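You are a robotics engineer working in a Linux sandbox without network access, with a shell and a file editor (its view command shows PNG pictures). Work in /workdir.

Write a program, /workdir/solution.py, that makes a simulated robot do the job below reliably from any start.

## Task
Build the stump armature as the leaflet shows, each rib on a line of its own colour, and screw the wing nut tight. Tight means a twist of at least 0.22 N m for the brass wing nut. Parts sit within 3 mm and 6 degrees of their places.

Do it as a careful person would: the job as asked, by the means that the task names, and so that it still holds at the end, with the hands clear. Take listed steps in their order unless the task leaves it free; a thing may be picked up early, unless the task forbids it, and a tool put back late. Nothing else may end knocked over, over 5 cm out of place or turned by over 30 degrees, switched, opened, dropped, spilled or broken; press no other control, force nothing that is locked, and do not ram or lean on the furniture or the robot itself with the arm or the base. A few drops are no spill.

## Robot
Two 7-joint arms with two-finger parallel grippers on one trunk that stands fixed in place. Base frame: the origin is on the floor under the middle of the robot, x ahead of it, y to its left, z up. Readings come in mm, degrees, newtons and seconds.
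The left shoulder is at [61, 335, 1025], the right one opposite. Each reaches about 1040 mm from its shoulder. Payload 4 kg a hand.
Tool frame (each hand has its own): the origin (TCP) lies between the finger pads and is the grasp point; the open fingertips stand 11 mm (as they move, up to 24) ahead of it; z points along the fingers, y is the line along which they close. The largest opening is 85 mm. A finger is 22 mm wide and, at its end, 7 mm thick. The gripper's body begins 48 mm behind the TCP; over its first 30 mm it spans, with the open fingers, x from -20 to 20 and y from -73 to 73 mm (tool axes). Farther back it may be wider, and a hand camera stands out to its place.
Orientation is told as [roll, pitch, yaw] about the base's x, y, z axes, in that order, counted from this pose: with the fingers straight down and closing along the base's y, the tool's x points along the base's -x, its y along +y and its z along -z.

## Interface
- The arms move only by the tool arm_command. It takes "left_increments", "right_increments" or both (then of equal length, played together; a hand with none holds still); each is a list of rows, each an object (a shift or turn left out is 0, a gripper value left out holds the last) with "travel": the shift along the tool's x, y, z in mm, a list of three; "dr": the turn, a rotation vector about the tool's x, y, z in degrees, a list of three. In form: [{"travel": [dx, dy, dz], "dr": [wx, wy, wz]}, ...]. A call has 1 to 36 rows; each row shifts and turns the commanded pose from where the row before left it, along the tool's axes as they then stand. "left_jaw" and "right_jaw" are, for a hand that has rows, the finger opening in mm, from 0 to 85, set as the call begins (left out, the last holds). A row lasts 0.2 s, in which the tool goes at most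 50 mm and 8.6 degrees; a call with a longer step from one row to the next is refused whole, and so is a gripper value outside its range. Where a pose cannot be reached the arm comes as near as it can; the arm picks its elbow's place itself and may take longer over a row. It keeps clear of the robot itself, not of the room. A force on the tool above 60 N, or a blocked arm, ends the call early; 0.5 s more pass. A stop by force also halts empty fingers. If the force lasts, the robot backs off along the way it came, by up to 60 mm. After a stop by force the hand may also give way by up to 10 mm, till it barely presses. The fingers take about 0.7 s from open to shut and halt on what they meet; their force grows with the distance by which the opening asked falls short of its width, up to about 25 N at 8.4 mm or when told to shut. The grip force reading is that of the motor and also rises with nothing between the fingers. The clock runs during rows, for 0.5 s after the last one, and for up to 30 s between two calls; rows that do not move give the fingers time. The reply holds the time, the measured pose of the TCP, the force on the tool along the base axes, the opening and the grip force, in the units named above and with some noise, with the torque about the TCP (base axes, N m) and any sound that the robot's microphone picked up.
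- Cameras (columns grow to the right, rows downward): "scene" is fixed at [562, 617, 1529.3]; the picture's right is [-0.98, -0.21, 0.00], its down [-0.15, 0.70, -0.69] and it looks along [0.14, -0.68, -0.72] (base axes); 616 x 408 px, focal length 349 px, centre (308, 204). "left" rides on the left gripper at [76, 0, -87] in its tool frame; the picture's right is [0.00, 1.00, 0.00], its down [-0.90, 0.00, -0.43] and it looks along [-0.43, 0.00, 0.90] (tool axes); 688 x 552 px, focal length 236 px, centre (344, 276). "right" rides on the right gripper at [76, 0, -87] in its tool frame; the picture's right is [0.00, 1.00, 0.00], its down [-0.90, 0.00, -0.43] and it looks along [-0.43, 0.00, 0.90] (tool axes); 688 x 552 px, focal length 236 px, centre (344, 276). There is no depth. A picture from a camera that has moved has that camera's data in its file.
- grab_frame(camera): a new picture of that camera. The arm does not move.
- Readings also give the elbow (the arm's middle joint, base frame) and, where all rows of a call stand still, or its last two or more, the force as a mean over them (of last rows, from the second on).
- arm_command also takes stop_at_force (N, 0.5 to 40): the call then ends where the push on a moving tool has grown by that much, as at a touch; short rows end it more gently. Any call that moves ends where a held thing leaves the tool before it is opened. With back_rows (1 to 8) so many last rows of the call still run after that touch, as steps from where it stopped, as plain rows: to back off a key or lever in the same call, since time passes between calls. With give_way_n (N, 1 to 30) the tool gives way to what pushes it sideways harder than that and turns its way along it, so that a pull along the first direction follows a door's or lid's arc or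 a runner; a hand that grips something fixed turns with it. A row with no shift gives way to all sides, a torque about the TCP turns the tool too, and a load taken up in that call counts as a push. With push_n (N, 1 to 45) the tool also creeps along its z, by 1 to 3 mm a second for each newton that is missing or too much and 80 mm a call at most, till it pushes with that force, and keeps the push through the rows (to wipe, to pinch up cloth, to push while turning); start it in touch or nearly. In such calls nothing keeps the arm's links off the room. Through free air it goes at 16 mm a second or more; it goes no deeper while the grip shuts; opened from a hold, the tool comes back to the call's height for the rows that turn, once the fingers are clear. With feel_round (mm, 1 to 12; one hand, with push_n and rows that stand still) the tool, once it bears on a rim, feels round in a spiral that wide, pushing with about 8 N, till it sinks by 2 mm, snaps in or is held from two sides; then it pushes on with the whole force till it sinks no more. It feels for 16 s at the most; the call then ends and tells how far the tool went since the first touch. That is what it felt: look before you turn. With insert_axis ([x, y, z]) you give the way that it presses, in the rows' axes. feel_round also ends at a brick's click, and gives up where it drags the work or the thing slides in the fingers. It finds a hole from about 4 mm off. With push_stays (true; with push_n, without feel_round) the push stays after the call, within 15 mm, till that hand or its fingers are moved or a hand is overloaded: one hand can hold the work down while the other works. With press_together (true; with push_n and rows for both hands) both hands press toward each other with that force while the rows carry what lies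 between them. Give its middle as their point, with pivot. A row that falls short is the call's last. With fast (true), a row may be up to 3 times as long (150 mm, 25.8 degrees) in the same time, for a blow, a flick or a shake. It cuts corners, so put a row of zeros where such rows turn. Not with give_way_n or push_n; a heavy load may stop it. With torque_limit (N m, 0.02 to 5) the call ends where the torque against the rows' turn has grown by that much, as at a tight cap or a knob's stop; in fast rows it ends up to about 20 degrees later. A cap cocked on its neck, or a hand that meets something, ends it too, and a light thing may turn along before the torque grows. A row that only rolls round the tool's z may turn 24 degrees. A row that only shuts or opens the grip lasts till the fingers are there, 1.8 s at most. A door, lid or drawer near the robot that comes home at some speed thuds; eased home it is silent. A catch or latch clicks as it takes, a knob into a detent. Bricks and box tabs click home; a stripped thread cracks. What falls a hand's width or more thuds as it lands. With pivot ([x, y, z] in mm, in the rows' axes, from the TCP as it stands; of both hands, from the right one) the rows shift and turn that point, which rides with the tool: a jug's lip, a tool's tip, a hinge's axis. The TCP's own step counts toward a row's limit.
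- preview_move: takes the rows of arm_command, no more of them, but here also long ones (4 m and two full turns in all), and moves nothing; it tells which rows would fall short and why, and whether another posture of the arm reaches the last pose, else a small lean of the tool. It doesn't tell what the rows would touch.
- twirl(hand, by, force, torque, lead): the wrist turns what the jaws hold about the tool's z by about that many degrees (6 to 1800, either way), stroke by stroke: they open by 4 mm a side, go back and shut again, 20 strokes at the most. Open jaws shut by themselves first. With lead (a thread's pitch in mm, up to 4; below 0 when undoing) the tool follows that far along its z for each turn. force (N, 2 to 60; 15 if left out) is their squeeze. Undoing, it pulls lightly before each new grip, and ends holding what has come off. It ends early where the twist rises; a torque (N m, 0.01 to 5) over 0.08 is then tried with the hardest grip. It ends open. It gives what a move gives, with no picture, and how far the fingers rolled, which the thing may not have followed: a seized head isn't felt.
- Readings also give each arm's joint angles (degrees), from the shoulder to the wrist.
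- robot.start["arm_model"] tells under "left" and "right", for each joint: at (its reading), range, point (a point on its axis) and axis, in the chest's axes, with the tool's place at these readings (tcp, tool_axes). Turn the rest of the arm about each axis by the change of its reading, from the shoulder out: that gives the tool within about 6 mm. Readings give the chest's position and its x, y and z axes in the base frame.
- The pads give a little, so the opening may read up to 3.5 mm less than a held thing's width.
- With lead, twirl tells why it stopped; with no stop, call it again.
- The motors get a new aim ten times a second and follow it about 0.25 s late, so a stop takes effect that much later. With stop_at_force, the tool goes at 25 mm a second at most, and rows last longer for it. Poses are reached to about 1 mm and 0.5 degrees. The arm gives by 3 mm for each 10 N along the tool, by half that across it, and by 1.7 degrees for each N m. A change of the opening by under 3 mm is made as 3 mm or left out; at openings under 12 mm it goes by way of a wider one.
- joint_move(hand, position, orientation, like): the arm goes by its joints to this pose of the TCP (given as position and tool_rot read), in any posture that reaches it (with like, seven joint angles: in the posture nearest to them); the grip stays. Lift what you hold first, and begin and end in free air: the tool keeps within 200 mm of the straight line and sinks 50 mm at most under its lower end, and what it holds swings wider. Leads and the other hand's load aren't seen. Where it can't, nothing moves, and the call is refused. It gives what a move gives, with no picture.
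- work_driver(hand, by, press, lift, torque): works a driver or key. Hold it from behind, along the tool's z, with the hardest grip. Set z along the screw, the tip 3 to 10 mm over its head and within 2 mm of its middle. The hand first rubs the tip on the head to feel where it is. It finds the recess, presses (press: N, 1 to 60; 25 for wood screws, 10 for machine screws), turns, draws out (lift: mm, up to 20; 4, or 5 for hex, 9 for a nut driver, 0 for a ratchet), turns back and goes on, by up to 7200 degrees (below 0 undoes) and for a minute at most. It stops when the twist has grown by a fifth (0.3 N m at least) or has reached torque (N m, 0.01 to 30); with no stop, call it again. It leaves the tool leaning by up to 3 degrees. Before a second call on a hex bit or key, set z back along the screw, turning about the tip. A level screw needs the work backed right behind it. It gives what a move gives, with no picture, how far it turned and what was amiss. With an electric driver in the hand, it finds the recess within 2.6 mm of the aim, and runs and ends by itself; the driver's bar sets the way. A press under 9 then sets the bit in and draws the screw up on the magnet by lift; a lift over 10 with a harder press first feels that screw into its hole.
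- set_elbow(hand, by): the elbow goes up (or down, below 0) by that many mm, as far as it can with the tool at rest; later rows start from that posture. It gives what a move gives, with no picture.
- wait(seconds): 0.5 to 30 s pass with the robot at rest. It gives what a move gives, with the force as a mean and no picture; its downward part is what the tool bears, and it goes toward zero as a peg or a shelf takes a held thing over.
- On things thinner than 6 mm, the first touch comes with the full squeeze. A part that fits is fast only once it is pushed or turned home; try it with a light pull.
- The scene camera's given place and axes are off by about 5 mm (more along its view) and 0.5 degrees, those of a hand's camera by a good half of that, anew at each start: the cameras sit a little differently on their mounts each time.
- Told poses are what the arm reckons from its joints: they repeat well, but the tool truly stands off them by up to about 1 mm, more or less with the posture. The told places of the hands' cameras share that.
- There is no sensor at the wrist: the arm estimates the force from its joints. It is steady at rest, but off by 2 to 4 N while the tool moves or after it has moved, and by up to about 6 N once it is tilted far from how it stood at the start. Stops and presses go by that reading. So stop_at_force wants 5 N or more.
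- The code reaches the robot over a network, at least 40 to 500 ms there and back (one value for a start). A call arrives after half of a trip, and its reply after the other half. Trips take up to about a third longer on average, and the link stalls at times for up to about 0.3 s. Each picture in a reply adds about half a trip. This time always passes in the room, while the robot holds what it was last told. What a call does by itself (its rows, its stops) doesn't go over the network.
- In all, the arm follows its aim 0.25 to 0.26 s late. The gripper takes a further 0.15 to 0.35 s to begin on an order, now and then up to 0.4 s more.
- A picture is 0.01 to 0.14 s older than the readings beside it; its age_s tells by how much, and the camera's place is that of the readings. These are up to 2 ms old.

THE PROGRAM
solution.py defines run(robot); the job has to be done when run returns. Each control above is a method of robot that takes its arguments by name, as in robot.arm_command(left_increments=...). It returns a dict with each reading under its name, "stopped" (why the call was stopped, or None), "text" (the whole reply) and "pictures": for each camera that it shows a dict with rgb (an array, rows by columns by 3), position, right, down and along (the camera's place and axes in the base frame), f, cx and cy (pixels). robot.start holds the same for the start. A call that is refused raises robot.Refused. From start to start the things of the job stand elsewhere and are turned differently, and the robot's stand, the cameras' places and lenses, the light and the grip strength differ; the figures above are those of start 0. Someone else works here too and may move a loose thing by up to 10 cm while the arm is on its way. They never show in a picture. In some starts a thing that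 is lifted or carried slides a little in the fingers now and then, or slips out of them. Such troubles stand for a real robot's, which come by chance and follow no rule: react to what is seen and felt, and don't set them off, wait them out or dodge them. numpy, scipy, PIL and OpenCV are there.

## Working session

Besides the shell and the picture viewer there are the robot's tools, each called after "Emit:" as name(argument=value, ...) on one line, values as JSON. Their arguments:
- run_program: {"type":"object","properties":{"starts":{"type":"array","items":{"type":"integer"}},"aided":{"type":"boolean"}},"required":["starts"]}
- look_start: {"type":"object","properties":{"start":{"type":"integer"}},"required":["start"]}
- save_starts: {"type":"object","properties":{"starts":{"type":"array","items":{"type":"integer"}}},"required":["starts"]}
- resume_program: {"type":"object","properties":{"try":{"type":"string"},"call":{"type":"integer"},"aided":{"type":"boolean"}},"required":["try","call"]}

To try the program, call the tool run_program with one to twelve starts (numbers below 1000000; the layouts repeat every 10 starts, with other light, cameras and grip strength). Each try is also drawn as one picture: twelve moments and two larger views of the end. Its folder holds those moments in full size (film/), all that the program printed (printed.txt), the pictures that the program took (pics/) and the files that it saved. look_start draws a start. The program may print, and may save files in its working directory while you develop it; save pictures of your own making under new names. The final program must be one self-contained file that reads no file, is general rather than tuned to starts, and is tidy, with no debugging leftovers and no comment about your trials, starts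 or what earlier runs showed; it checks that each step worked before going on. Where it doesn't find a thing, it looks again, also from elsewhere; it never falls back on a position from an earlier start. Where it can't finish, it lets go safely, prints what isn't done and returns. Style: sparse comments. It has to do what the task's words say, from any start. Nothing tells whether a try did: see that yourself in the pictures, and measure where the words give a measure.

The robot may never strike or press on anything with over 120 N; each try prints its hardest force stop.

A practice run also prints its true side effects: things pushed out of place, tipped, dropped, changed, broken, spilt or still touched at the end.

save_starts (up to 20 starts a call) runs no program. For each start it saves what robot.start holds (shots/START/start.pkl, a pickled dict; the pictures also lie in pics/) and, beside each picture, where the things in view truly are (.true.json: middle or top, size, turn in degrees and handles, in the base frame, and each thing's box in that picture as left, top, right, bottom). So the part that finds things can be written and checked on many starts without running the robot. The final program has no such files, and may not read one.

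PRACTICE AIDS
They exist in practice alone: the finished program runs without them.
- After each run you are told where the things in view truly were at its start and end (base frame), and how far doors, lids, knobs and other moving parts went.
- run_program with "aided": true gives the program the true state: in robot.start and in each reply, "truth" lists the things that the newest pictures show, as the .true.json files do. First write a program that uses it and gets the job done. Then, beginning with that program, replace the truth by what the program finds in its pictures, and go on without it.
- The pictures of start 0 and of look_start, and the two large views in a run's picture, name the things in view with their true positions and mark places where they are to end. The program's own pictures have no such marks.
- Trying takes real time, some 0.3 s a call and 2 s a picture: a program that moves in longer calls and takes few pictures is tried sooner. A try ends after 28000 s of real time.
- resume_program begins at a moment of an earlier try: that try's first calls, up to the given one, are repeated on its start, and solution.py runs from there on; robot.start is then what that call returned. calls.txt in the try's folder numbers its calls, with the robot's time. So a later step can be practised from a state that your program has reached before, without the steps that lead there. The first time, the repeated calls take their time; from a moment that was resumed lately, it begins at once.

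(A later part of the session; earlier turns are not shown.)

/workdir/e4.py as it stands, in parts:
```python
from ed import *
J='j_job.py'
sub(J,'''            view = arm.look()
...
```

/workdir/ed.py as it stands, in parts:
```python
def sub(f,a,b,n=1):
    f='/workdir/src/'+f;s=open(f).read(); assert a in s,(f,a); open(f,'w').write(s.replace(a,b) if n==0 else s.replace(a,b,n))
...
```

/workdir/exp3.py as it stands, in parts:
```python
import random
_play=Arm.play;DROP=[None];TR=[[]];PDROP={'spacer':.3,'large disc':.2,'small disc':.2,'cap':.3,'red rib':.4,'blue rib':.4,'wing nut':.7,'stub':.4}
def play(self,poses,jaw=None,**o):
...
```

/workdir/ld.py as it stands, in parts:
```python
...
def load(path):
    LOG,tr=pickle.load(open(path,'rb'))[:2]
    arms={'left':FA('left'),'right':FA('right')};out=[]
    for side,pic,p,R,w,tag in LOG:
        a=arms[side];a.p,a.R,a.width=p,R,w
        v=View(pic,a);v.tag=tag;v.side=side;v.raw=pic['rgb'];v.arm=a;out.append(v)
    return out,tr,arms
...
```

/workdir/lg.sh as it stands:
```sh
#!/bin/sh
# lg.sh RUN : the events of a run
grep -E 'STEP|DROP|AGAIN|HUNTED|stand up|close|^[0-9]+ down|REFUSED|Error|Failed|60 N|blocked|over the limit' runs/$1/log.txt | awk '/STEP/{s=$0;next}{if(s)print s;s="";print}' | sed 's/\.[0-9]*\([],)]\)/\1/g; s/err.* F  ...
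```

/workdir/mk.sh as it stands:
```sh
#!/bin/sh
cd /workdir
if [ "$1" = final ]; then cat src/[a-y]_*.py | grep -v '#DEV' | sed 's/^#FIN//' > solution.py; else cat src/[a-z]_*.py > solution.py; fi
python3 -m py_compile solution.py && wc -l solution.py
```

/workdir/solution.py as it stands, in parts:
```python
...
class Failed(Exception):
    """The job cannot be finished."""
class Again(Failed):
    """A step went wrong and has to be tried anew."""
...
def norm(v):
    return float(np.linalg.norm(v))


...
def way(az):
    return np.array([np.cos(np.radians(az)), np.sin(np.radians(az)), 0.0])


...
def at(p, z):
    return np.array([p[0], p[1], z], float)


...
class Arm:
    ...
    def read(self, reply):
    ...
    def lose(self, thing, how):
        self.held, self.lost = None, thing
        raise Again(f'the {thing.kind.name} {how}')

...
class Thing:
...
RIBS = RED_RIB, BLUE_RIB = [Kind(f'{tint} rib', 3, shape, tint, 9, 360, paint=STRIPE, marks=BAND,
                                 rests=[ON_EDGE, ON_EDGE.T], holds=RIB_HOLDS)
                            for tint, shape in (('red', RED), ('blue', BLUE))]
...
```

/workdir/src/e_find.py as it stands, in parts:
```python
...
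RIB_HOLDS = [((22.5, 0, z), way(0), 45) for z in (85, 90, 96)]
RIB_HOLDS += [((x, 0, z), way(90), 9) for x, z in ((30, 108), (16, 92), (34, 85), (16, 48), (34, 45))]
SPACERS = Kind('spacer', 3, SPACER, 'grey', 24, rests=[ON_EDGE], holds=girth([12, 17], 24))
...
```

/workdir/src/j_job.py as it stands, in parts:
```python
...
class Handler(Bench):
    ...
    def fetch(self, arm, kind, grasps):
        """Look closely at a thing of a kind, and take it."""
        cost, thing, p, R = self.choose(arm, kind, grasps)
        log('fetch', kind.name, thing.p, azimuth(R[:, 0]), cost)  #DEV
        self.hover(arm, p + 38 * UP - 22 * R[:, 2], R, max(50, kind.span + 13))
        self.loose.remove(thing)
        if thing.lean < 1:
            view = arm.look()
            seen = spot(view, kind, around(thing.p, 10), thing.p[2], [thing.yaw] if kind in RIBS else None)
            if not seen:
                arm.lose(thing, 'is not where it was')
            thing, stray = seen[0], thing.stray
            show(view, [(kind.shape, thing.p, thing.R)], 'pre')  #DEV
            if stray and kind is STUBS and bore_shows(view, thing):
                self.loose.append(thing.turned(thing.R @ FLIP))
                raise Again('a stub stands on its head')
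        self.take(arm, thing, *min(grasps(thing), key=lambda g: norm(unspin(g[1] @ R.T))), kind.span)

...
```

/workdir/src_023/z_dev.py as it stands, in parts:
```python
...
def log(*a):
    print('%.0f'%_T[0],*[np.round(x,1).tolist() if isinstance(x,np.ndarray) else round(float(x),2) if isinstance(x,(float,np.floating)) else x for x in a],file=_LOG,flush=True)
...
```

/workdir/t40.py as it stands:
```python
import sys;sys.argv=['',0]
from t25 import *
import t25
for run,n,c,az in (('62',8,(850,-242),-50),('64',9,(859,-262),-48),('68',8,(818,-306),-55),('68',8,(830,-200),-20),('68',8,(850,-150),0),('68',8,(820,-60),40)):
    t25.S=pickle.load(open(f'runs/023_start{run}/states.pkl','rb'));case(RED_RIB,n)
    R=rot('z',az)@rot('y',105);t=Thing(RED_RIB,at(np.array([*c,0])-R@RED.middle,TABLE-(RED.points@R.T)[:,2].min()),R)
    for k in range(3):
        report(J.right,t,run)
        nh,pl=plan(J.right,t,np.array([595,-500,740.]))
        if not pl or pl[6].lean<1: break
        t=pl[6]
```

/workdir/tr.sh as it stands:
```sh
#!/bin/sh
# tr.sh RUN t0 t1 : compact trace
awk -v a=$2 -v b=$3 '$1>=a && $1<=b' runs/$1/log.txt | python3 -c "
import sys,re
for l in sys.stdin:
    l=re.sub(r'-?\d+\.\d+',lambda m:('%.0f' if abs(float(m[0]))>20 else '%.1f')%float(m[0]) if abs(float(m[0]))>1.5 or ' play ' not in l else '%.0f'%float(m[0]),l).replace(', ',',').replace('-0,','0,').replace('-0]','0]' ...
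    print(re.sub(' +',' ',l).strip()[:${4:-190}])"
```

```bash
cd /workdir; sed -i 's/(16, 48), (34, 45))\]/(16, 48), (34, 45), (16, 12))]/' src/e_find.py; python3 t40.py; ./mk.sh; python3 - <<'E'
import re
for s in (62,64,68):
    calls=[l.split() for l in open(f'/workdir/runs/023_start{s}/calls.txt')]
    t=[int(l.split()[0]) for l in open(f'/workdir/runs/023_start{s}/log.txt') if 'AGAIN the red rib slipped' in l][0]
    print(s,[c for c in calls if abs(float(c[1])-t)<3])
E
```

```text
red rib 62 [ 850. -242.  763.] az -50 holds 1 cost 75=1+74 span 9 z -0.87 -> lean 105 zQ -0.87 camz 0.5 0.5 1.2s
red rib 62 [ 595. -500.  763.] az -18 holds 28 cost 11=8+4 span 9 z -0.87 -> lean 0 zQ -0.26 camz -0.5 1.0 1.5s
red rib 64 [ 859. -262.  763.] az -48 holds 1 cost 75=1+74 span 9 z -0.87 -> lean 105 zQ -0.87 camz 0.5 0.5 1.1s
red rib 64 [ 595. -500.  763.] az -18 holds 30 cost 8=3+5 span 9 z -0.97 -> lean 0 zQ 0.00 camz -0.3 1.0 1.6s
red rib 68 [ 818. -306.  763.] az -55 holds 5 cost 53=5+47 span 9 z -0.97 -> lean 105 zQ -0.97 camz 0.3 0.3 1.2s
red rib 68 [ 595. -500.  763.] az 162 holds 37 cost 6=3+2 span 9 z -0.87 -> lean 0 zQ -0.26 camz 0.5 -1.0 1.8s
red rib 68 [ 830. -200.  763.] az -20 holds 2 cost 51=3+47 span 9 z -0.97 -> lean 105 zQ -0.97 camz 0.3 0.3 1.1s
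red rib 68 [ 595. -500.  763.] az 162 holds 37 cost 6=3+2 span 9 z -0.87 -> lean 0 zQ -0.26 camz 0.5 -1.0 2.0s
red rib 68 [ 850. -150.  763.] az 0 holds 2 cost 54=7+47 span 9 z -0.97 -> lean 105 zQ -0.97 camz 0.3 0.3 0.9s
red rib 68 [ 595. -500.  763.] az 162 holds 37 cost 6=3+2 span 9 z -0.87 -> lean 0 zQ -0.26 camz 0.5 -1.0 1.7s
red rib 68 [820. -60. 763.] az 40 holds 1 cost 55=8+47 span 9 z -0.97 -> lean 105 zQ -0.97 camz 0.3 0.3 0.8s
red rib 68 [ 595. -500.  763.] az 162 holds 37 cost 6=3+2 span 9 z -0.87 -> lean 0 zQ -0.26 camz 0.5 -1.0 1.5s
1661 solution.py
62 [['179', '360.7', 's', 'arm_command'], ['180', '362.0', 's', 'arm_command'], ['181', '363.4', 's', 'arm_command']]
64 [['258', '567.8', 's', 'arm_command'], ['259', '569.0', 's', 'arm_command'], ['260', '570.2', 's', 'arm_command'], ['261', '572.9', 's', 'arm_command']]
68 [['190', '382.0', 's', 'arm_command'], ['191', '383.6', 's', 'arm_command'], ['192', '386.5', 's', 'arm_command'], ['193', '386.7', 's', 'grab_frame']]
```

```bash
cd /workdir; cat > rs2.py <<'E'
#!/usr/bin/env python3
"""rs2.py RUN T MORE : solution.py that resumes at time T (just after a loss) and does MORE further steps"""
import sys,pickle,base64,os,re
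run,T,more=sys.argv[1],float(sys.argv[2]),int(sys.argv[3])
os.system('./mk.sh')
n=0;taken=[];lost=None
for l in open(f'runs/{run}/log.txt'):
    w=l.split()
    if not w[0].isdigit() or int(w[0])>T: continue
    if w[1]=='STEP': n=int(w[2]);taken=[]
    if w[1]=='fetch': m=re.match(r'\d+ fetch (.*?) (\[.*?\])',l);kind=m[1];taken.append(eval(m[2]))
    if w[1] in 'lr' and w[2]=='play': pos=eval(re.search(r'\[.*?\]',l)[0])
st=pickle.load(open(f'runs/{run}/states.pkl','rb'))[n]
c=[c for c in (l.split() for l in open(f'runs/{run}/calls.txt')) if c[3]!='grab_frame' and float(c[1])<=T+0.5][-1]
s=open('solution.py').read()+'\nimport base64\nRESUME=pickle.loads(base64.b64decode(%r))\n'%base64.b64encode(pickle.dumps(st))
s+=f'''
_skip=skip
def skip(job,n):
    if n==RESUME['n']:
        job.busy=job.left if n in (2,3,4,5,6,7,14) else job.right
        t=min((t for t in job.loose if t.kind.name=={kind!r}),key=lambda t:norm(t.p-{taken[0]}));job.loose.remove(t)
        job.busy.lost=Thing(t.kind,at({pos},800),t.R)
    if n>RESUME['n']+{more}: raise Failed('enough')
    return _skip(job,n)
'''
open('solution.py','w').write(s)
print('try',run,'call',c,'step',n,kind,taken,pos)
E
python3 rs2.py 023_start62 363 0
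```

```text
1661 solution.py
try 023_start62 call ['181', '363.4', 's', 'arm_command'] step 8 red rib [[702.9, -272.9, 746.0]] [769.2, -160.0, 921.3]
```

Emit:
resume_program(try="023_start62", call=181)

```text
start 62: the program ran to its end; ended at 550 s after 88 calls; force stops 0; side effects: none; picture: runs/024_start62/film.png
truly, at the start (base frame, mm): armature base middle [683.0, -105.0, 834.0], turned -93.0 degrees; large slotted disc middle [606.0, 95.0, 752.0], turned -86.0 degrees; spacer tube middle [836.0, 81.0, 750.0], turned -96.0 degrees; small slotted disc middle [637.0, 278.0, 752.0], turned -60.0 degrees; spacer tube middle [728.0, 255.0, 750.0], turned -90.0 degrees; small slotted disc middle [731.0, 96.0, 752.0], turned -90.0 degrees; spacer tube middle [746.0, 346.0, 750.0], turned -79.0 degrees; red root rib middle [741.0, -272.0, 811.0], turned -1.0 degrees; blue branch rib middle [735.0, -410.0, 811.0], turned -1.0 degrees; red root rib middle [740.0, -318.0, 811.0], turned -1.0 degrees; blue branch rib middle [734.0, -456.0, 811.0], turned -1.0 degrees; red root rib middle [739.0, -364.0, 811.0], turned -1.0 degrees; blue branch rib middle [732.0, -502.0, 811.0], turned -1.0 degrees; branch stub middle [634.0, -250.0, 762.0], turned -84.0 degrees; branch stub middle [560.0, -315.0, 762.0], turned -69.0 degrees; branch stub middle [563.0, -430.0, 762.0], turned -107.0 degrees
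truly, at the end (base frame, mm): armature base middle [683.0, -105.0, 834.0], turned -93.0 degrees; large slotted disc middle [684.0, -105.0, 796.0], turned -153.0 degrees; small slotted disc middle [684.0, -105.0, 884.0], turned -153.0 degrees; small slotted disc middle [684.0, -105.0, 840.0], turned -153.0 degrees; red root rib middle [631.0, -71.0, 829.0], turned 147.0 degrees; blue branch rib middle [735.0, -410.0, 811.0], turned -1.0 degrees; red root rib middle [740.0, -318.0, 811.0], turned -1.0 degrees; blue branch rib middle [734.0, -456.0, 811.0], turned -1.0 degrees; red root rib middle [739.0, -364.0, 811.0], turned -1.0 degrees; blue branch rib middle [732.0, -502.0, 811.0], turned -1.0 degrees; branch stub middle [634.0, -250.0, 762.0], turned -84.0 degrees; branch stub middle [560.0, -315.0, 762.0], turned -69.0 degrees; branch stub middle [563.0, -430.0, 762.0], turned -107.0 degrees; crown ring middle [808.0, 246.0, 754.0], turned -80.0 degrees; brass wing nut middle [634.0, -501.0, 751.0], turned -18.0 degrees; vent pin middle [651.0, 545.0, 779.0], turned -90.0 degrees
Stopped: enough. Not built in: 1 x cap, 1 x wing nut, 3 x stub, 2 x red rib, 3 x blue rib.
```

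```bash
cd /workdir; ./lg.sh 024_start62 200; ./tr.sh 024_start62 0 2000 150 | grep -v ' play ' | head -60
```

```text
0 STEP 8
430 stand up red rib [850, -243, 763] 104.63 cost 45.27 [812, -212, 812] [0, -0, -1] [-0, 0, -0] to [623, -581, 817] -23.97 105.0
441 close [-0, 0, -0] 0.74
462 down [0, -0, 0]
470 stand up red rib [575, -560, 763] 105.0 cost 5.6 [540, -544, 790] [0, -0, -0] [0, -0, 0] to [590, -350, 740] -50.05 0.0
474 close [-0, -1, -0] 0.82
495 down [0, -0, 2]
    if n>RESUME['n']+0: raise Failed('enough')
<run_path>.Failed: enough
0 STEP 8
370 glimpse red rib [847,-236,763] 105 0.2
370 glimpse red rib [865,-238,801] 90 0.1
370 pinned red rib [802,-171,894] 96 -0.0
370 pinned red rib [851,-244,762] 105 0.9
370 pinned red rib [838,-234,767] 111 0.6
390 pinned red rib [851,-244,764] 105 0.9
409 glimpse red rib [841,-254,785] 105 0.3
409 glimpse red rib [853,-248,763] 105 0.2
409 pinned red rib [845,-251,780] 96 0.7
409 pinned red rib [852,-244,763] 105 1.3
423 pinned red rib [851,-244,764] 105 0.9
430 stand up red rib [851,-244,764] 105 cost 45 [813,-212,812] [0.2,-0.2,-1.0] [-0.7,0.6,-0.3] to [624,-582,818] -24 105
439 r jump [813,-212,1050] err [-0.0,-0.0,-0.5] [0.0,-0.2,0.1] F [-0.9,0.9,0.1] T -0.1 w 85 [13,50,-3,34,17,72,122]
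441 close [-0.4,0.3,-0.1] 0.7
457 r jump [620,-580,961] err [0.3,0.3,-0.7] [0.1,0.2,0.1] F [-0.8,1.7,0.0] T 0.1 w 8.9 [-24,55,1,34,-1,99,0]
462 down [0.7,-0.5,0.2]
470 stand up red rib [575,-560,763] 105 cost 5.6 [540,-544,790] [0.5,-0.2,-0.9] [0.8,-0.4,0.5] to [590,-350,740] -50 0.0
474 close [-0.1,-1.7,-0.0] 0.8
489 r jump [592,-353,985] err [0.1,-0.7,-0.2] [-0.1,0.1,0.1] F [-0.1,-0.4,1.4] T -0.1 w 8.9 [31,39,0,116,92,72,26]
495 down [0.0,-0.1,2.0]
497 fetch red rib [590,-350,740] -50 -29
504 r jump [611,-376,1050] err [0.3,0.5,-0.2] [-0.3,0.2,0.1] F [-0.2,1.0,0.8] T -0.0 w 27 [1,28,1,70,9,75,-52]
507 spot red rib [591,-352,740] -50 0.7 0.8
523 sight [684,-106,764] [-0.3,-1.3,0.1] 0.1 1.0
531 deck 0.4 in [26,-0.8,0.0]
543 r jump [630,-125,1050] err [-0.1,0.2,-0.2] [-0.1,-0.1,0.2] F [-0.2,0.5,-1.9] T 0.0 w 22 [18,24,-2,81,1,50,0]
544 sight [685,-107,764] [0.7,-0.8,-0.1] -0.1 0.8
544 placed red rib [-0.3,-0.6,0.0] [0.0,0.1,0.4] 0.9
544 square 0.1 -0.5
550 r jump [500,-380,1060] err [0.0,0.3,-0.3] [0.1,-0.1,0.0] F [-0.9,1.4,0.9] T -0.1 w 85 [-7,11,1,92,-2,67,8]
```

```bash
cd /workdir; grep -H 'AGAIN' runs/019*/log.txt runs/022*/log.txt | sed 's/runs.//; s/.log.txt//' ; grep -H 'AGAIN' runs/02[03]*/log.txt | grep -v 'slipped out' | sed 's/runs.//; s/.log.txt//' | head -50
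```

```text
022_start55:28 AGAIN the base was not seen clearly
022_start57:228 AGAIN the small disc slipped out
022_start59:193 AGAIN the spacer is not where it was
022_start59:270 AGAIN the small disc slipped out
020_start44:207 AGAIN the large disc is not where it was
020_start44:1044 AGAIN a stub stands on its head
020_start44:1089 AGAIN the stub is not where it was
020_start44:1177 AGAIN a stub stands on its head
020_start45:1142 AGAIN the stub is not where it was
020_start45:1316 AGAIN a stub stands on its head
020_start45:1374 AGAIN the stub is not where it was
020_start45:1559 AGAIN the stub is not where it was
020_start45:1634 AGAIN a stub stands on its head
020_start45:1684 AGAIN the stub is not where it was
020_start45:1775 AGAIN the stub was not gripped
020_start45:1810 AGAIN the stub was not gripped
020_start46:517 AGAIN the red rib was not gripped
020_start46:752 AGAIN the red rib was not gripped
023_start60:609 AGAIN the blue rib is not where it was
023_start60:707 AGAIN the blue rib was not gripped
023_start60:756 AGAIN the blue rib was not gripped
023_start60:804 AGAIN the blue rib was not gripped
023_start60:851 AGAIN the blue rib was not gripped
023_start60:901 AGAIN the blue rib was not gripped
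023_start60:947 AGAIN the blue rib was not gripped
023_start63:186 AGAIN the spacer is not where it was
023_start63:491 AGAIN the spacer is not where it was
023_start63:863 AGAIN the spacer was not gripped
023_start64:390 AGAIN the spacer was not gripped
023_start64:425 AGAIN the spacer was not gripped
023_start65:403 AGAIN the red rib is not where it was
023_start69:458 AGAIN the red rib is not where it was
023_start69:523 AGAIN the arm met something on its way
```

```bash
cd /workdir; python3 - <<'E'
import glob,re
for f in sorted(glob.glob('runs/0[12]*/log.txt')):
    L=open(f).read().split('\n')
    for i,l in enumerate(L):
        if 'left the tool' in l or ('slipped out' in l and 'AGAIN' in l and not any('DROP' in x or 'left the tool' in x for x in L[max(0,i-4):i])):
            print(f.split('/')[1])
            for x in L[max(0,i-3):i+2]: print('   ',re.sub(r' err.* w ',' w ',re.sub(r'\.\d\b','',x))[:75].split(' [-')[0] if ' play ' not in x else re.sub(r'( err .*? w )(\S+) \[.*?\]',r' w \2',re.sub(r'\.\d\b','',x))[:100])
            print('   ',[x[:80] for x in L[i:] if 'pinned' in x][:1])
E
grep -h ' held ' runs/022*/log.txt | python3 -c "
import sys,re
for l in sys.stdin:
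    m=re.match(r'(\d+) held (.*?) (\[.*?\]) (\[.*?\]) (\S+)',l)
    if max(map(abs,eval(m[3])))>3 or max(map(abs,eval(m[4])))>4: print(l.strip())"
```

```text
011_start0
    267    l play [595, 255, 802] w 38   
    269    l play [595, 255, 772] w 38 {'stop_at_force': 8}  
    271    l play [595, 255, 772] w 24   
    272    l play [664, 46, 981] w 0  stopped in row 5 (left hand): the held thing left the tool; the co
    272 AGAIN the small disc slipped out
    []
011_start3
    380    r play [745, -464, 887] w 21   
    382    r play [745, -464, 857] w 21 {'stop_at_force': 8}  
    384    r play [745, -464, 857] w 8   
    387    r play [649, -4, 920] w 0  stopped in row 12 (right hand): the held thing left the tool; the 
    387 AGAIN the blue rib slipped out
    []
013_start0
    599    r play [547, -369, 805] w 16   
    601    r play [547, -369, 775] w 16 {'stop_at_force': 8}  
    602    r play [547, -369, 775] w 3   
    604    r play [673, -262, 984] w 0  stopped in row 4 (right hand): the held thing left the tool; the
    604 AGAIN the wing nut slipped out
    []
015_start0
    598    r play [547, -369, 805] w 16   
    600    r play [547, -369, 775] w 16 {'stop_at_force': 8}  
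    601    r play [547, -369, 775] w 3   
    608    r play [674, -263, 984] w 0  stopped in row 24 (right hand): the held thing left the tool; th
    608 AGAIN the wing nut slipped out
    []
020_start44
    320    l play [757, 82, 802] w 38   
    322    l play [757, 82, 772] w 38 {'stop_at_force': 8}  
    323    l play [757, 82, 772] w 24   
    324    l play [688, 56, 981] w 0  stopped in row 4 (left hand): the held thing left the tool; the co
    324 AGAIN the small disc slipped out
    ['331 pinned small disc [759.9, 84.6, 799.8] 18.52 0.67']
022_start57
    224    l play [616, 272, 802] w 38   
    226    l play [616, 272, 772] w 38 {'stop_at_force': 8}  
    227    l play [616, 272, 772] w 24   
    228    l play [655, 73, 981] w 0  stopped in row 5 (left hand): the held thing left the tool; the co
    228 AGAIN the small disc slipped out
    ['236 pinned small disc [608.5, 233.8, 784.6] 107.55 0.66']
022_start59
    266    l play [592, 262, 802] w 37   
    268    l play [592, 262, 772] w 37 {'stop_at_force': 8}  
    269    l play [592, 262, 772] w 24   
    270    l play [640, 69, 981] w 0  stopped in row 4 (left hand): the held thing left the tool; the co
    270 AGAIN the small disc slipped out
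    ['280 pinned small disc [579.9, 253.4, 790.4] 61.8 0.66']
023_start63
    270    l play [515, 89, 797] w 37   
    272    l play [515, 89, 767] w 37 {'stop_at_force': 8}  
    273    l play [515, 89, 767] w 24   
    275    l play [631, 457, 913] w 0  stopped in row 7 (left hand): the held thing left the tool; the c
    275 AGAIN the spacer slipped out
    ['282 pinned spacer [480.1, 284.8, 766.7] 83.59 0.41']
023_start65
    160    l play [740, 79, 802] w 38   
    162    l play [740, 79, 772] w 38 {'stop_at_force': 8}  
    163    l play [740, 79, 772] w 24   
    164    l play [641, 55, 981] w 0  stopped in row 4 (left hand): the held thing left the tool; the co
    164 AGAIN the small disc slipped out
    ['172 pinned small disc [710.2, 62.7, 812.6] 29.92 0.65']
023_start69
    514    r play [572, -515, 762] w 48   
    517    r play [554, -324, 977] w 48   
    521    r jump [554, -324, 977] w 48 [35, 49, 0, 92, 64, 91, 36]   
    523    r play [554, -324, 852] w 22  stopped in row 4 (right hand): the held thing left the tool; th
    523 AGAIN the arm met something on its way
    []
434 held blue rib [-0.2, -0.1, -3.7] [0.0, 0.0, -0.0] 0.76 [100, 95, 90, 79]
71 held spacer [-0.6, 0.1, 4.8] [0.0, 0.1, -0.0] 0.82 [137, 122, 72, 72]
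131 held spacer [-0.9, -0.0, 3.8] [0.0, 0.6, 0.0] 0.84 [139, 118, 117, 74]
198 held spacer [-0.8, 0.0, 4.3] [0.0, 0.5, 0.0] 0.82 [136, 114, 71, 73]
856 held stub [-0.2, 0.0, -3.8] [-0.0, 0.7, -0.0] 0.5 [96, 98, 62, 63]
843 held stub [1.7, -0.4, -5.2] [-0.2, -3.8, -0.3] 0.87 [129, 131, 88, 45]Traceback (most recent call last):
  File "<string>", line 5, in <module>
    if max(map(abs,eval(m[3])))>3 or max(map(abs,eval(m[4])))>4: print(l.strip())
                        ~^^^
TypeError: 'NoneType' object is not subscriptable
```

```bash
cd /workdir; python3 - <<'E'
from ed import *
sub('j_job.py',"""            if not seen:
                arm.lose(thing, 'is not where it was')
""","""            if not seen and kind in RIBS and not thing.stray:
                self.slots, self.loose = [], [t for t in self.loose if t.stray or t.kind not in RIBS]
                raise Again('the rack is not where it was')
            if not seen:
                arm.lose(thing, 'is not where it was')
""")
E
python3 - <<'E'
s=open('/workdir/exp3.py').read()
s=s.replace("PDROP={'spacer':.3,'large disc':.2,'small disc':.2,'cap':.3,'red rib':.4,'blue rib':.4,'wing nut':.7,'stub':.4}","PDROP={'spacer':.15,'large disc':.1,'small disc':.1,'cap':.25,'red rib':.45,'blue rib':.45,'wing nut':.6,'stub':.35}")
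s+='''
_skip0=skip
def skip(job,n):
    if n==11 and random.random()<.4:
        d=60*way(random.uniform(0,360));log('DROP fake rack shift',d)
        for t in {id(t):t for t in job.slots+[t for t in job.loose if t.kind in RIBS and not t.stray]}.values(): t.p=t.p+d
    return _skip0(job,n)
'''
open('/workdir/exp3.py','w').write(s)
E
./mk.sh; cat exp3.py >> solution.py
```

```text
1664 solution.py
```

Emit:
run_program(starts=[70,71,72,73,74,76,78,79], aided=true)

```text
start 70: the program ran to its end; ended at 1371 s after 611 calls; force stops 0; side effects: none; picture: runs/025_start70/film.png
truly, at the start (base frame, mm): armature base middle [673.0, -114.0, 834.0], turned -81.0 degrees; large slotted disc middle [610.0, 103.0, 752.0], turned -88.0 degrees; spacer tube middle [706.0, 210.0, 750.0], turned -76.0 degrees; small slotted disc middle [607.0, 262.0, 752.0], turned -55.0 degrees; spacer tube middle [719.0, 265.0, 750.0], turned -106.0 degrees; small slotted disc middle [780.0, 89.0, 752.0], turned -32.0 degrees; spacer tube middle [667.0, 358.0, 750.0], turned -82.0 degrees; red root rib middle [754.0, -302.0, 811.0], turned -1.0 degrees; blue branch rib middle [749.0, -440.0, 811.0], turned -1.0 degrees; red root rib middle [753.0, -348.0, 811.0], turned -1.0 degrees; blue branch rib middle [749.0, -486.0, 811.0], turned -1.0 degrees; red root rib middle [753.0, -394.0, 811.0], turned -1.0 degrees; blue branch rib middle [748.0, -532.0, 811.0], turned -1.0 degrees; branch stub middle [601.0, -273.0, 762.0], turned -105.0 degrees; branch stub middle [608.0, -363.0, 762.0], turned -89.0 degrees; branch stub middle [608.0, -412.0, 762.0], turned -96.0 degrees
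truly, at the end (base frame, mm): armature base middle [673.0, -114.0, 834.0], turned -81.0 degrees; large slotted disc middle [673.0, -114.0, 796.0], turned -142.0 degrees; small slotted disc middle [673.0, -114.0, 884.0], turned -142.0 degrees; small slotted disc middle [673.0, -114.0, 840.0], turned -82.0 degrees; red root rib middle [614.0, -90.0, 829.0], turned 158.0 degrees; blue branch rib middle [664.0, -54.0, 829.0], turned 99.0 degrees; red root rib middle [723.0, -74.0, 829.0], turned 39.0 degrees; blue branch rib middle [625.0, -151.0, 829.0], turned -142.0 degrees; red root rib middle [682.0, -176.0, 829.0], turned -81.0 degrees; blue branch rib middle [729.0, -136.0, 829.0], turned -21.0 degrees; branch stub middle [601.0, -273.0, 762.0], turned -105.0 degrees; branch stub middle [582.0, -377.0, 749.0], turned -42.0 degrees; branch stub middle [608.0, -412.0, 762.0], turned -96.0 degrees; crown ring middle [673.0, -114.0, 903.0], turned -121.0 degrees; brass wing nut middle [547.0, -370.0, 751.0], turned -17.0 degrees; rib rack middle [750.0, -417.0, 751.0], turned -91.0 degrees
Trying again: a rib did not go into its slots.
Trying again: the red rib is not where it was.
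Trying again: a rib did not go into its slots.
Trying again: the red rib slipped out.
Trying again: the blue rib slipped out.
Trying again: the wing nut was not gripped.
Trying again: the wing nut was not gripped.
Trying again: the wing nut was not gripped.
Trying again: the wing nut was not gripped.
Trying again: the wing nut was not gripped.
Trying again: the wing nut was not gripped.
Trying again: the wing nut was not gripped.
Trying again: the wing nut was not gripped.
Stopped: a step kept going wrong. Not built in: 1 x wing nut, 3 x stub.

start 71: the program ran to its end; ended at 1808 s after 774 calls; force stops 0; side effects: none; picture: runs/025_start71/film.png
truly, at the start (base frame, mm): armature base middle [655.0, -108.0, 834.0], turned -84.0 degrees; large slotted disc middle [626.0, 96.0, 752.0], turned -92.0 degrees; spacer tube middle [674.0, 215.0, 750.0], turned -106.0 degrees; small slotted disc middle [578.0, 253.0, 752.0], turned -71.0 degrees; spacer tube middle [731.0, 220.0, 750.0], turned -98.0 degrees; small slotted disc middle [770.0, 108.0, 752.0], turned -69.0 degrees; spacer tube middle [618.0, 358.0, 750.0], turned -96.0 degrees; red root rib middle [769.0, -291.0, 811.0], turned -4.0 degrees; blue branch rib middle [756.0, -429.0, 811.0], turned -4.0 degrees; red root rib middle [765.0, -337.0, 811.0], turned -4.0 degrees; blue branch rib middle [752.0, -474.0, 811.0], turned -4.0 degrees; red root rib middle [762.0, -383.0, 811.0], turned -4.0 degrees; blue branch rib middle [749.0, -520.0, 811.0], turned -4.0 degrees; branch stub middle [582.0, -258.0, 762.0], turned -97.0 degrees; branch stub middle [632.0, -302.0, 762.0], turned -120.0 degrees; branch stub middle [662.0, -403.0, 762.0], turned -64.0 degrees
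truly, at the end (base frame, mm): armature base middle [655.0, -108.0, 834.0], turned -84.0 degrees; large slotted disc middle [654.0, -108.0, 796.0], turned -144.0 degrees; small slotted disc middle [654.0, -108.0, 884.0], turned 155.0 degrees; small slotted disc middle [654.0, -108.0, 840.0], turned -144.0 degrees; red root rib middle [662.0, -171.0, 829.0], turned -82.0 degrees; blue branch rib middle [647.0, -48.0, 829.0], turned 98.0 degrees; red root rib middle [595.0, -83.0, 829.0], turned 157.0 degrees; blue branch rib middle [709.0, -133.0, 829.0], turned -23.0 degrees; red root rib middle [706.0, -70.0, 829.0], turned 37.0 degrees; blue branch rib middle [606.0, -144.0, 829.0], turned -142.0 degrees; branch stub middle [642.0, -12.0, 843.0], turned 37.0 degrees; branch stub middle [577.0, -167.0, 843.0], turned 127.0 degrees; branch stub middle [743.0, -147.0, 843.0], turned -28.0 degrees; crown ring middle [654.0, -108.0, 903.0], turned -134.0 degrees; brass wing nut middle [655.0, -108.0, 929.0], turned -53.0 degrees; wooden bridge middle [571.0, 565.0, 750.0], turned -90.0 degrees
Trying again: the spacer slipped out.
Trying again: the red rib slipped out.
Trying again: the red rib slipped out.
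Trying again: the blue rib slipped out.
Trying again: the blue rib slipped out.
Trying again: the blue rib slipped out.
Trying again: the cap slipped out.
Trying again: the wing nut slipped out.
Trying again: the stub is not where it was.

start 72: the program ran to its end; ended at 2193 s after 1025 calls; force stops 5, the hardest at 98 N; side effects: none; picture: runs/025_start72/film.png
truly, at the start (base frame, mm): armature base middle [683.0, -105.0, 834.0], turned -93.0 degrees; large slotted disc middle [606.0, 95.0, 752.0], turned -86.0 degrees; spacer tube middle [836.0, 81.0, 750.0], turned -96.0 degrees; small slotted disc middle [637.0, 278.0, 752.0], turned -60.0 degrees; spacer tube middle [728.0, 255.0, 750.0], turned -90.0 degrees; small slotted disc middle [731.0, 96.0, 752.0], turned -90.0 degrees; spacer tube middle [746.0, 346.0, 750.0], turned -79.0 degrees; red root rib middle [741.0, -272.0, 811.0], turned -1.0 degrees; blue branch rib middle [735.0, -410.0, 811.0], turned -1.0 degrees; red root rib middle [740.0, -318.0, 811.0], turned -1.0 degrees; blue branch rib middle [734.0, -456.0, 811.0], turned -1.0 degrees; red root rib middle [739.0, -364.0, 811.0], turned -1.0 degrees; blue branch rib middle [732.0, -502.0, 811.0], turned -1.0 degrees; branch stub middle [634.0, -250.0, 762.0], turned -84.0 degrees; branch stub middle [560.0, -315.0, 762.0], turned -69.0 degrees; branch stub middle [563.0, -430.0, 762.0], turned -107.0 degrees
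truly, at the end (base frame, mm): armature base middle [671.0, -115.0, 834.0], turned -102.0 degrees; large slotted disc middle [671.0, -115.0, 796.0], turned -165.0 degrees; small slotted disc middle [671.0, -115.0, 884.0], turned 136.0 degrees; small slotted disc middle [671.0, -115.0, 840.0], turned -165.0 degrees; red root rib middle [605.0, -59.0, 829.0], turned 143.0 degrees; blue branch rib middle [686.0, -57.0, 829.0], turned 76.0 degrees; red root rib middle [734.0, -97.0, 829.0], turned 17.0 degrees; blue branch rib middle [612.0, -130.0, 829.0], turned -167.0 degrees; red root rib middle [655.0, -178.0, 829.0], turned -105.0 degrees; blue branch rib middle [721.0, -163.0, 829.0], turned -40.0 degrees; branch stub middle [695.0, -21.0, 843.0], turned 28.0 degrees; branch stub middle [577.0, -138.0, 843.0], turned 164.0 degrees; branch stub middle [774.0, -180.0, 762.0], turned -112.0 degrees; crown ring middle [671.0, -115.0, 904.0], turned -126.0 degrees; brass wing nut middle [671.0, -115.0, 931.0], turned 131.0 degrees; rib rack middle [735.0, -388.0, 751.0], turned -91.0 degrees
Trying again: the spacer slipped out.
Trying again: the small disc slipped out.
Trying again: the red rib slipped out.
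Trying again: the arm met something on its way.
Trying again: the red rib is not where it was.
Trying again: a rib did not go into its slots.
Trying again: a rib did not go into its slots.
Trying again: the blue rib is not where it was.
Trying again: the cap slipped out.
The wing nut is tight, but was not seen down on the cap.
Trying again: the stub is not where it was.
Trying again: the arm met something on its way.
Trying again: a stub did not go onto its pin.
Trying again: a stub did not go onto its pin.
Trying again: the stub is not in its place.
Trying again: the arm met something on its way.
Trying again: the arm met something on its way.
Trying again: the arm met something on its way.
Trying again: the arm met something on its way.
Trying again: the arm met something on its way.
Stopped: a step kept going wrong. Not built in: 1 x stub.

start 73: the program ran to its end; ended at 1575 s after 692 calls; force stops 0; side effects: none; picture: runs/025_start73/film.png
truly, at the start (base frame, mm): armature base middle [636.0, -103.0, 834.0], turned -98.0 degrees; large slotted disc middle [641.0, 105.0, 752.0], turned -90.0 degrees; spacer tube middle [728.0, 204.0, 750.0], turned -85.0 degrees; small slotted disc middle [625.0, 279.0, 752.0], turned -59.0 degrees; spacer tube middle [724.0, 247.0, 750.0], turned -88.0 degrees; small slotted disc middle [786.0, 104.0, 752.0], turned -52.0 degrees; spacer tube middle [770.0, 346.0, 750.0], turned -70.0 degrees; red root rib middle [744.0, -324.0, 811.0], turned 1.0 degrees; blue branch rib middle [744.0, -462.0, 811.0], turned 1.0 degrees; red root rib middle [745.0, -370.0, 811.0], turned 1.0 degrees; blue branch rib middle [745.0, -508.0, 811.0], turned 1.0 degrees; red root rib middle [746.0, -416.0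, 811.0], turned 1.0 degrees; blue branch rib middle [745.0, -554.0, 811.0], turned 1.0 degrees; branch stub middle [632.0, -267.0, 762.0], turned -101.0 degrees; branch stub middle [582.0, -334.0, 762.0], turned -71.0 degrees; branch stub middle [647.0, -394.0, 762.0], turned -124.0 degrees
truly, at the end (base frame, mm): armature base middle [636.0, -103.0, 834.0], turned -98.0 degrees; large slotted disc middle [636.0, -102.0, 796.0], turned -97.0 degrees; small slotted disc middle [636.0, -103.0, 884.0], turned -98.0 degrees; small slotted disc middle [636.0, -102.0, 840.0], turned -37.0 degrees; red root rib middle [586.0, -64.0, 829.0], turned 143.0 degrees; blue branch rib middle [643.0, -43.0, 829.0], turned 83.0 degrees; red root rib middle [695.0, -78.0, 829.0], turned 23.0 degrees; blue branch rib middle [580.0, -126.0, 829.0], turned -157.0 degrees; red root rib middle [627.0, -165.0, 829.0], turned -98.0 degrees; blue branch rib middle [684.0, -138.0, 829.0], turned -34.0 degrees; branch stub middle [648.0, -6.0, 843.0], turned 6.0 degrees; branch stub middle [546.0, -141.0, 843.0], turned 128.0 degrees; branch stub middle [715.0, -159.0, 843.0], turned -14.0 degrees; crown ring middle [636.0, -102.0, 903.0], turned -153.0 degrees; brass wing nut middle [636.0, -103.0, 929.0], turned 140.0 degrees; wooden bridge middle [571.0, 565.0, 750.0], turned -90.0 degrees
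Trying again: the spacer slipped out.
Trying again: the spacer slipped out.
Trying again: the wing nut slipped out.
Trying again: the wing nut was not gripped.
Trying again: the wing nut was not gripped.
Trying again: the wing nut was not gripped.
Trying again: the stub slipped out.
Trying again: the stub slipped out.
Trying again: the stub is not where it was.

start 74: the program ran to its end; ended at 1272 s after 610 calls; force stops 0; side effects: none; picture: runs/025_start74/film.png
truly, at the start (base frame, mm): armature base middle [693.0, -113.0, 834.0], turned -86.0 degrees; large slotted disc middle [575.0, 90.0, 752.0], turned -76.0 degrees; spacer tube middle [745.0, 188.0, 750.0], turned -119.0 degrees; small slotted disc middle [634.0, 242.0, 752.0], turned -47.0 degrees; spacer tube middle [777.0, 265.0, 750.0], turned -82.0 degrees; small slotted disc middle [767.0, 86.0, 752.0], turned -73.0 degrees; spacer tube middle [657.0, 341.0, 750.0], turned -92.0 degrees; red root rib middle [769.0, -278.0, 811.0], turned -7.0 degrees; blue branch rib middle [750.0, -415.0, 811.0], turned -7.0 degrees; red root rib middle [764.0, -324.0, 811.0], turned -7.0 degrees; blue branch rib middle [744.0, -460.0, 811.0], turned -7.0 degrees; red root rib middle [758.0, -369.0, 811.0], turned -7.0 degrees; blue branch rib middle [739.0, -506.0, 811.0], turned -7.0 degrees; branch stub middle [572.0, -281.0, 762.0], turned -123.0 degrees; branch stub middle [520.0, -260.0, 762.0], turned -101.0 degrees; branch stub middle [654.0, -394.0, 762.0], turned -109.0 degrees
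truly, at the end (base frame, mm): armature base middle [693.0, -113.0, 834.0], turned -86.0 degrees; large slotted disc middle [693.0, -113.0, 796.0], turned -87.0 degrees; small slotted disc middle [693.0, -113.0, 884.0], turned -87.0 degrees; small slotted disc middle [693.0, -113.0, 840.0], turned -147.0 degrees; red root rib middle [696.0, -176.0, 829.0], turned -87.0 degrees; blue branch rib middle [690.0, -53.0, 829.0], turned 94.0 degrees; red root rib middle [637.0, -84.0, 829.0], turned 153.0 degrees; blue branch rib middle [642.0, -146.0, 829.0], turned -147.0 degrees; red root rib middle [746.0, -79.0, 829.0], turned 34.0 degrees; blue branch rib middle [746.0, -140.0, 829.0], turned -26.0 degrees; branch stub middle [572.0, -281.0, 762.0], turned -123.0 degrees; branch stub middle [520.0, -260.0, 762.0], turned -101.0 degrees; branch stub middle [654.0, -394.0, 762.0], turned -109.0 degrees; crown ring middle [693.0, -113.0, 903.0], turned -119.0 degrees; brass wing nut middle [679.0, -279.0, 751.0], turned 25.0 degrees; rib rack middle [752.0, -392.0, 751.0], turned -97.0 degrees
Trying again: the spacer slipped out.
Trying again: the red rib slipped out.
Trying again: the red rib slipped out.
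Trying again: the wing nut slipped out.
Trying again: the wing nut was not gripped.
Trying again: the wing nut was not gripped.
Trying again: the wing nut was not gripped.
Trying again: the wing nut was not gripped.
Trying again: the wing nut was not gripped.
Trying again: the wing nut was not gripped.
Trying again: the wing nut was not gripped.
Stopped: a step kept going wrong. Not built in: 1 x wing nut, 3 x stub.

start 76: the program ran to its end; ended at 1312 s after 562 calls; force stops 0; side effects: none; picture: runs/025_start76/film.png
truly, at the start (base frame, mm): armature base middle [636.0, -107.0, 834.0], turned -81.0 degrees; large slotted disc middle [628.0, 97.0, 752.0], turned -94.0 degrees; spacer tube middle [708.0, 202.0, 750.0], turned -122.0 degrees; small slotted disc middle [580.0, 244.0, 752.0], turned -70.0 degrees; spacer tube middle [758.0, 195.0, 750.0], turned -77.0 degrees; small slotted disc middle [768.0, 101.0, 752.0], turned -48.0 degrees; spacer tube middle [707.0, 355.0, 750.0], turned -123.0 degrees; red root rib middle [780.0, -313.0, 811.0], turned -11.0 degrees; blue branch rib middle [751.0, -448.0, 811.0], turned -11.0 degrees; red root rib middle [771.0, -358.0, 811.0], turned -11.0 degrees; blue branch rib middle [743.0, -493.0, 811.0], turned -11.0 degrees; red root rib middle [763.0, -403.0, 811.0], turned -11.0 degrees; blue branch rib middle [734.0, -538.0, 811.0], turned -11.0 degrees; branch stub middle [566.0, -259.0, 762.0], turned -82.0 degrees; branch stub middle [542.0, -318.0, 762.0], turned -79.0 degrees; branch stub middle [606.0, -322.0, 762.0], turned -53.0 degrees
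truly, at the end (base frame, mm): armature base middle [636.0, -107.0, 834.0], turned -81.0 degrees; large slotted disc middle [636.0, -107.0, 796.0], turned -143.0 degrees; small slotted disc middle [636.0, -107.0, 884.0], turned -144.0 degrees; small slotted disc middle [636.0, -107.0, 840.0], turned -83.0 degrees; red root rib middle [578.0, -83.0, 829.0], turned 159.0 degrees; blue branch rib middle [628.0, -47.0, 829.0], turned 98.0 degrees; red root rib middle [686.0, -68.0, 829.0], turned 39.0 degrees; blue branch rib middle [588.0, -144.0, 829.0], turned -142.0 degrees; red root rib middle [645.0, -169.0, 829.0], turned -81.0 degrees; blue branch rib middle [692.0, -130.0, 829.0], turned -21.0 degrees; branch stub middle [623.0, -11.0, 843.0], turned 56.0 degrees; branch stub middle [726.0, -143.0, 843.0], turned -27.0 degrees; branch stub middle [560.0, -166.0, 843.0], turned -154.0 degrees; crown ring middle [636.0, -107.0, 903.0], turned -153.0 degrees; brass wing nut middle [636.0, -107.0, 929.0], turned -56.0 degrees; vent pin middle [651.0, 545.0, 779.0], turned -90.0 degrees
Trying again: the spacer slipped out.
Trying again: the spacer is not where it was.
Trying again: the spacer slipped out.
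Trying again: the rack is not where it was.
Trying again: the blue rib slipped out.
Trying again: the blue rib was not gripped.
solution.py:1282: UserWarning: Gimbal lock detected. Setting third angle to zero since it is not possible to uniquely determine all angles.
  self.set_down(arm, goal)
solution.py:1313: UserWarning: Gimbal lock detected. Setting third angle to zero since it is not possible to uniquely determine all angles.
  arm.jump(*arm.raised(p, R))
solution.py:198: UserWarning: Gimbal lock detected. Setting third angle to zero since it is not possible to uniquely determine all angles.
  self.jump(p, R, halvings - 1)

start 78: the program ran to its end; ended at 1488 s after 715 calls; force stops 0; side effects: none; picture: runs/025_start78/film.png
truly, at the start (base frame, mm): armature base middle [692.0, -126.0, 834.0], turned -89.0 degrees; large slotted disc middle [581.0, 66.0, 752.0], turned -103.0 degrees; spacer tube middle [675.0, 250.0, 750.0], turned -96.0 degrees; small slotted disc middle [582.0, 232.0, 752.0], turned -68.0 degrees; spacer tube middle [738.0, 185.0, 750.0], turned -67.0 degrees; small slotted disc middle [759.0, 91.0, 752.0], turned -33.0 degrees; spacer tube middle [676.0, 354.0, 750.0], turned -124.0 degrees; red root rib middle [734.0, -304.0, 811.0], turned 3.0 degrees; blue branch rib middle [738.0, -442.0, 811.0], turned 3.0 degrees; red root rib middle [737.0, -350.0, 811.0], turned 3.0 degrees; blue branch rib middle [740.0, -488.0, 811.0], turned 3.0 degrees; red root rib middle [739.0, -396.0, 811.0], turned 3.0 degrees; blue branch rib middle [743.0, -534.0, 811.0], turned 3.0 degrees; branch stub middle [622.0, -285.0, 762.0], turned -67.0 degrees; branch stub middle [632.0, -352.0, 762.0], turned -70.0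 degrees; branch stub middle [546.0, -289.0, 762.0], turned -78.0 degrees
truly, at the end (base frame, mm): armature base middle [692.0, -126.0, 834.0], turned -90.0 degrees; large slotted disc middle [692.0, -126.0, 796.0], turned -151.0 degrees; small slotted disc middle [692.0, -126.0, 884.0], turned -151.0 degrees; small slotted disc middle [692.0, -126.0, 840.0], turned -91.0 degrees; red root rib middle [638.0, -94.0, 829.0], turned 150.0 degrees; blue branch rib middle [693.0, -66.0, 829.0], turned 89.0 degrees; red root rib middle [748.0, -95.0, 829.0], turned 28.0 degrees; blue branch rib middle [640.0, -156.0, 829.0], turned -150.0 degrees; red root rib middle [691.0, -189.0, 829.0], turned -90.0 degrees; blue branch rib middle [743.0, -158.0, 829.0], turned -32.0 degrees; branch stub middle [694.0, -29.0, 843.0], turned 33.0 degrees; branch stub middle [608.0, -174.0, 843.0], turned 178.0 degrees; branch stub middle [774.0, -177.0, 843.0], turned 72.0 degrees; crown ring middle [692.0, -126.0, 903.0], turned -126.0 degrees; brass wing nut middle [692.0, -126.0, 929.0], turned -38.0 degrees; wooden bridge middle [571.0, 565.0, 750.0], turned -90.0 degrees
Trying again: the small disc slipped out.
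Trying again: the blue rib slipped out.
Trying again: the blue rib slipped out.
Trying again: the cap slipped out.
Trying again: the stub slipped out.
Trying again: the stub slipped out.

start 79: the program ran to its end; ended at 1758 s after 732 calls; force stops 0; side effects: none; picture: runs/025_start79/film.png
truly, at the start (base frame, mm): armature base middle [646.0, -99.0, 834.0], turned -85.0 degrees; large slotted disc middle [623.0, 102.0, 752.0], turned -93.0 degrees; spacer tube middle [731.0, 199.0, 750.0], turned -71.0 degrees; small slotted disc middle [601.0, 272.0, 752.0], turned -108.0 degrees; spacer tube middle [745.0, 247.0, 750.0], turned -76.0 degrees; small slotted disc middle [771.0, 106.0, 752.0], turned -65.0 degrees; spacer tube middle [750.0, 294.0, 750.0], turned -93.0 degrees; red root rib middle [760.0, -298.0, 811.0], turned 1.0 degrees; blue branch rib middle [759.0, -436.0, 811.0], turned 1.0 degrees; red root rib middle [761.0, -344.0, 811.0], turned 1.0 degrees; blue branch rib middle [759.0, -482.0, 811.0], turned 1.0 degrees; red root rib middle [761.0, -390.0, 811.0], turned 1.0 degrees; blue branch rib middle [760.0, -528.0, 811.0], turned 1.0 degrees; branch stub middle [540.0, -263.0, 762.0], turned -86.0 degrees; branch stub middle [639.0, -318.0, 762.0], turned -90.0 degrees; branch stub middle [631.0, -427.0, 762.0], turned -89.0 degrees
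truly, at the end (base frame, mm): armature base middle [647.0, -99.0, 834.0], turned -85.0 degrees; large slotted disc middle [647.0, -99.0, 796.0], turned -145.0 degrees; small slotted disc middle [647.0, -99.0, 884.0], turned 155.0 degrees; small slotted disc middle [647.0, -99.0, 840.0], turned -85.0 degrees; red root rib middle [590.0, -72.0, 829.0], turned 155.0 degrees; blue branch rib middle [642.0, -38.0, 829.0], turned 95.0 degrees; red root rib middle [699.0, -62.0, 829.0], turned 35.0 degrees; blue branch rib middle [597.0, -134.0, 829.0], turned -145.0 degrees; red root rib middle [652.0, -162.0, 829.0], turned -85.0 degrees; blue branch rib middle [702.0, -124.0, 829.0], turned -25.0 degrees; branch stub middle [540.0, -263.0, 762.0], turned -86.0 degrees; branch stub middle [639.0, -318.0, 762.0], turned -90.0 degrees; branch stub middle [631.0, -427.0, 762.0], turned -89.0 degrees; crown ring middle [647.0, -98.0, 903.0], turned -141.0 degrees; brass wing nut middle [647.0, -99.0, 930.0], turned 97.0 degrees; vent pin middle [651.0, 545.0, 779.0], turned -90.0 degrees
Trying again: the red rib slipped out.
Trying again: the rack is not where it was.
Trying again: the blue rib slipped out.
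Trying again: the blue rib slipped out.
Trying again: a rib did not go into its slots.
Trying again: the blue rib is not where it was.
Trying again: the blue rib slipped out.
Trying again: the wing nut was not gripped.
Stopped: the wing nut did not get tight. Not built in: 1 x wing nut, 3 x stub.
```

```bash
cd /workdir; for s in 70 73 74 79; do echo == $s; t=$(grep -m1 'nut was not gripped' runs/025_start$s/log.txt | cut -d' ' -f1); ./tr.sh 025_start$s $((t-9)) $t 170; done; echo; grep -h -A7 'fetch wing' runs/022*/log.txt | grep ' w ' | sed 's/.* w \([0-9.]*\) .*/\1/' | tr '\n' ' '
```

```text
== 70
1050 r jump [547,-371,1050] err [0.5,0.5,0.1] [-0.2,-0.0,-0.2] F [0.1,0.2,-0.9] T -0.1 w 70 [-4,25,0,74,0,81,78]
1052 r play [547,-371,975] err 0 0 F [1,0,-2] T -0 w 55 [-5,28,0,83,0,69,78]
1053 r play [547,-371,825] err [0,-1,0] 0 F 0 T 0 w 55 [-5,39,0,96,1,46,77]
1053 spot wing nut [546,-372,740] 164 0.4 0.8
1055 r play [546,-372,795] err 0 0 F 0 T -0 w 55 [-5,42,-1,96,1,42,78]
1057 r play [546,-372,765] err [1,-1,12.3] [-1,0,0] F [-1,-2.1,2] T -0 w 55 [-5,43,-1,97,2,39,77] {'stop_at_force': 8} STOP 1 F changed by as much as
1058 r play [548,-373,777] err [-1,0,0] [1,0,0] F [0,-1,1] T -0 w 55 [-6,43,-1,97,1,39,78]
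1059 r play [548,-373,827] err [-1,0,0] [1,0,0] F [-1,0,-2.4] T -0 w 55 [-6,39,-2,95,2,46,78]
1059 AGAIN the wing nut was not gripped
== 73
826 r play [712,-224,975] err 0 0 F [-1,-2,0] T 0 w 54 [9,56,-2,30,1,94,0]
828 r play [712,-224,825] err [-1,0,1] 0 F [0,-1,1.9] T -0 w 54 [9,60,-2,49,2,71,0]
828 spot wing nut [712,-224,740] 100 0.5 0.8
830 r play [712,-224,795] err [-1,0,0] 0 F [0,0,1] T -0 w 54 [9,62,-2,51,2,68,0]
832 r play [712,-224,765] err [0,0,13.4] 0 F [0,-2.1,3.1] T 0 w 54 [8,63,-2,51,2,66,0] {'stop_at_force': 8} STOP 1 F changed by as much as
833 r play [712,-225,778] err 0 0 F [0,-2.0,2.3] T 0 w 54 [8,63,-2,51,2,66,0]
835 r play [712,-225,828] err [0,0,-1] 0 F [-1,0,1] T 0 w 54 [9,60,-2,49,2,72,0]
835 AGAIN the wing nut was not gripped
== 74
1005 r jump [682,-281,1050] err [0.2,0.2,0.1] [0.0,-0.1,0.2] F [0.3,-0.8,2.1] T 0.2 w 85 [4,48,0,32,0,100,-69]
1006 r play [682,-281,975] err 0 0 F [0,-1.7,1] T 0 w 54 [4,48,0,47,0,86,-69]
1007 r play [682,-281,825] err [0,-1,0] 0 F [-1,0,2.1] T 0 w 54 [5,54,1,62,-1,64,-69]
1007 spot wing nut [679,-280,740] 25 0.4 0.8
1007 spot wing nut [690,-271,740] 42 0.2 0.5
1009 r play [679,-280,795] err [-1,0,0] 0 F [-1,1,1] T 0 w 54 [5,56,1,64,-1,60,-69]
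1010 r play [679,-280,765] err [1,0,17.5] 0 F [-1,0,4.0] T -0 w 54 [5,57,1,65,-1,58,-69] {'stop_at_force': 8} STOP 1 F changed by as much as
1011 r play [680,-280,782] err [-1,-1,0] 0 F [0,-1,3.2] T -0 w 54 [5,57,1,64,-1,59,-70]
1012 r play [680,-280,832] err [-1,0,0] 0 F [-2.5,-1.9,0] T -0 w 54 [5,53,2,62,-1,64,-70]
1012 AGAIN the wing nut was not gripped
== 79
1235 r play [567,-409,795] err [1,0,0] 0 F [0,0,2.3] T 0 w 55 [-13,44,-6,91,6,45,36]
1237 r play [567,-409,765] err [-1,0,-1] 0 F [0,1,1.8] T -0 w 55 [-13,47,-6,92,7,41,36] {'stop_at_force': 8}
1239 r play [567,-409,765] err [-1,0,0] 0 F [0,1,1.9] T -0 w 0 [-13,47,-6,92,7,41,36]
1241 r play [567,-409,765] err [-1,0,0] 0 F [0,1,1.8] T -0 w 55 [-13,47,-6,92,7,41,36]
1243 r play [567,-409,815] err [0,-1,1] 0 F [0,2.0,0] T -0 w 55 [-13,42,-7,90,6,48,36]
1243 AGAIN the wing nut was not gripped

70.8 70.8 54.8 54.8 54.8 54.8 54.3 54.3 54.3 54.3 39.5 39.5 71.0 71.0 54.8 54.8 54.8 54.8 70.0 70.0 54.8 54.8 54.8 54.8 70.8 70.8 54.8 54.8 54.8 54.8 53.8 53.8 53.8 53.8 39.8 39.8 70.3 70.3 54.3 54.3 54.3 54.3 69.6 69.6 54.8 54.8 54.8 54.8 54.9 54.9 54.9 54.2 39.9 39.9 
```

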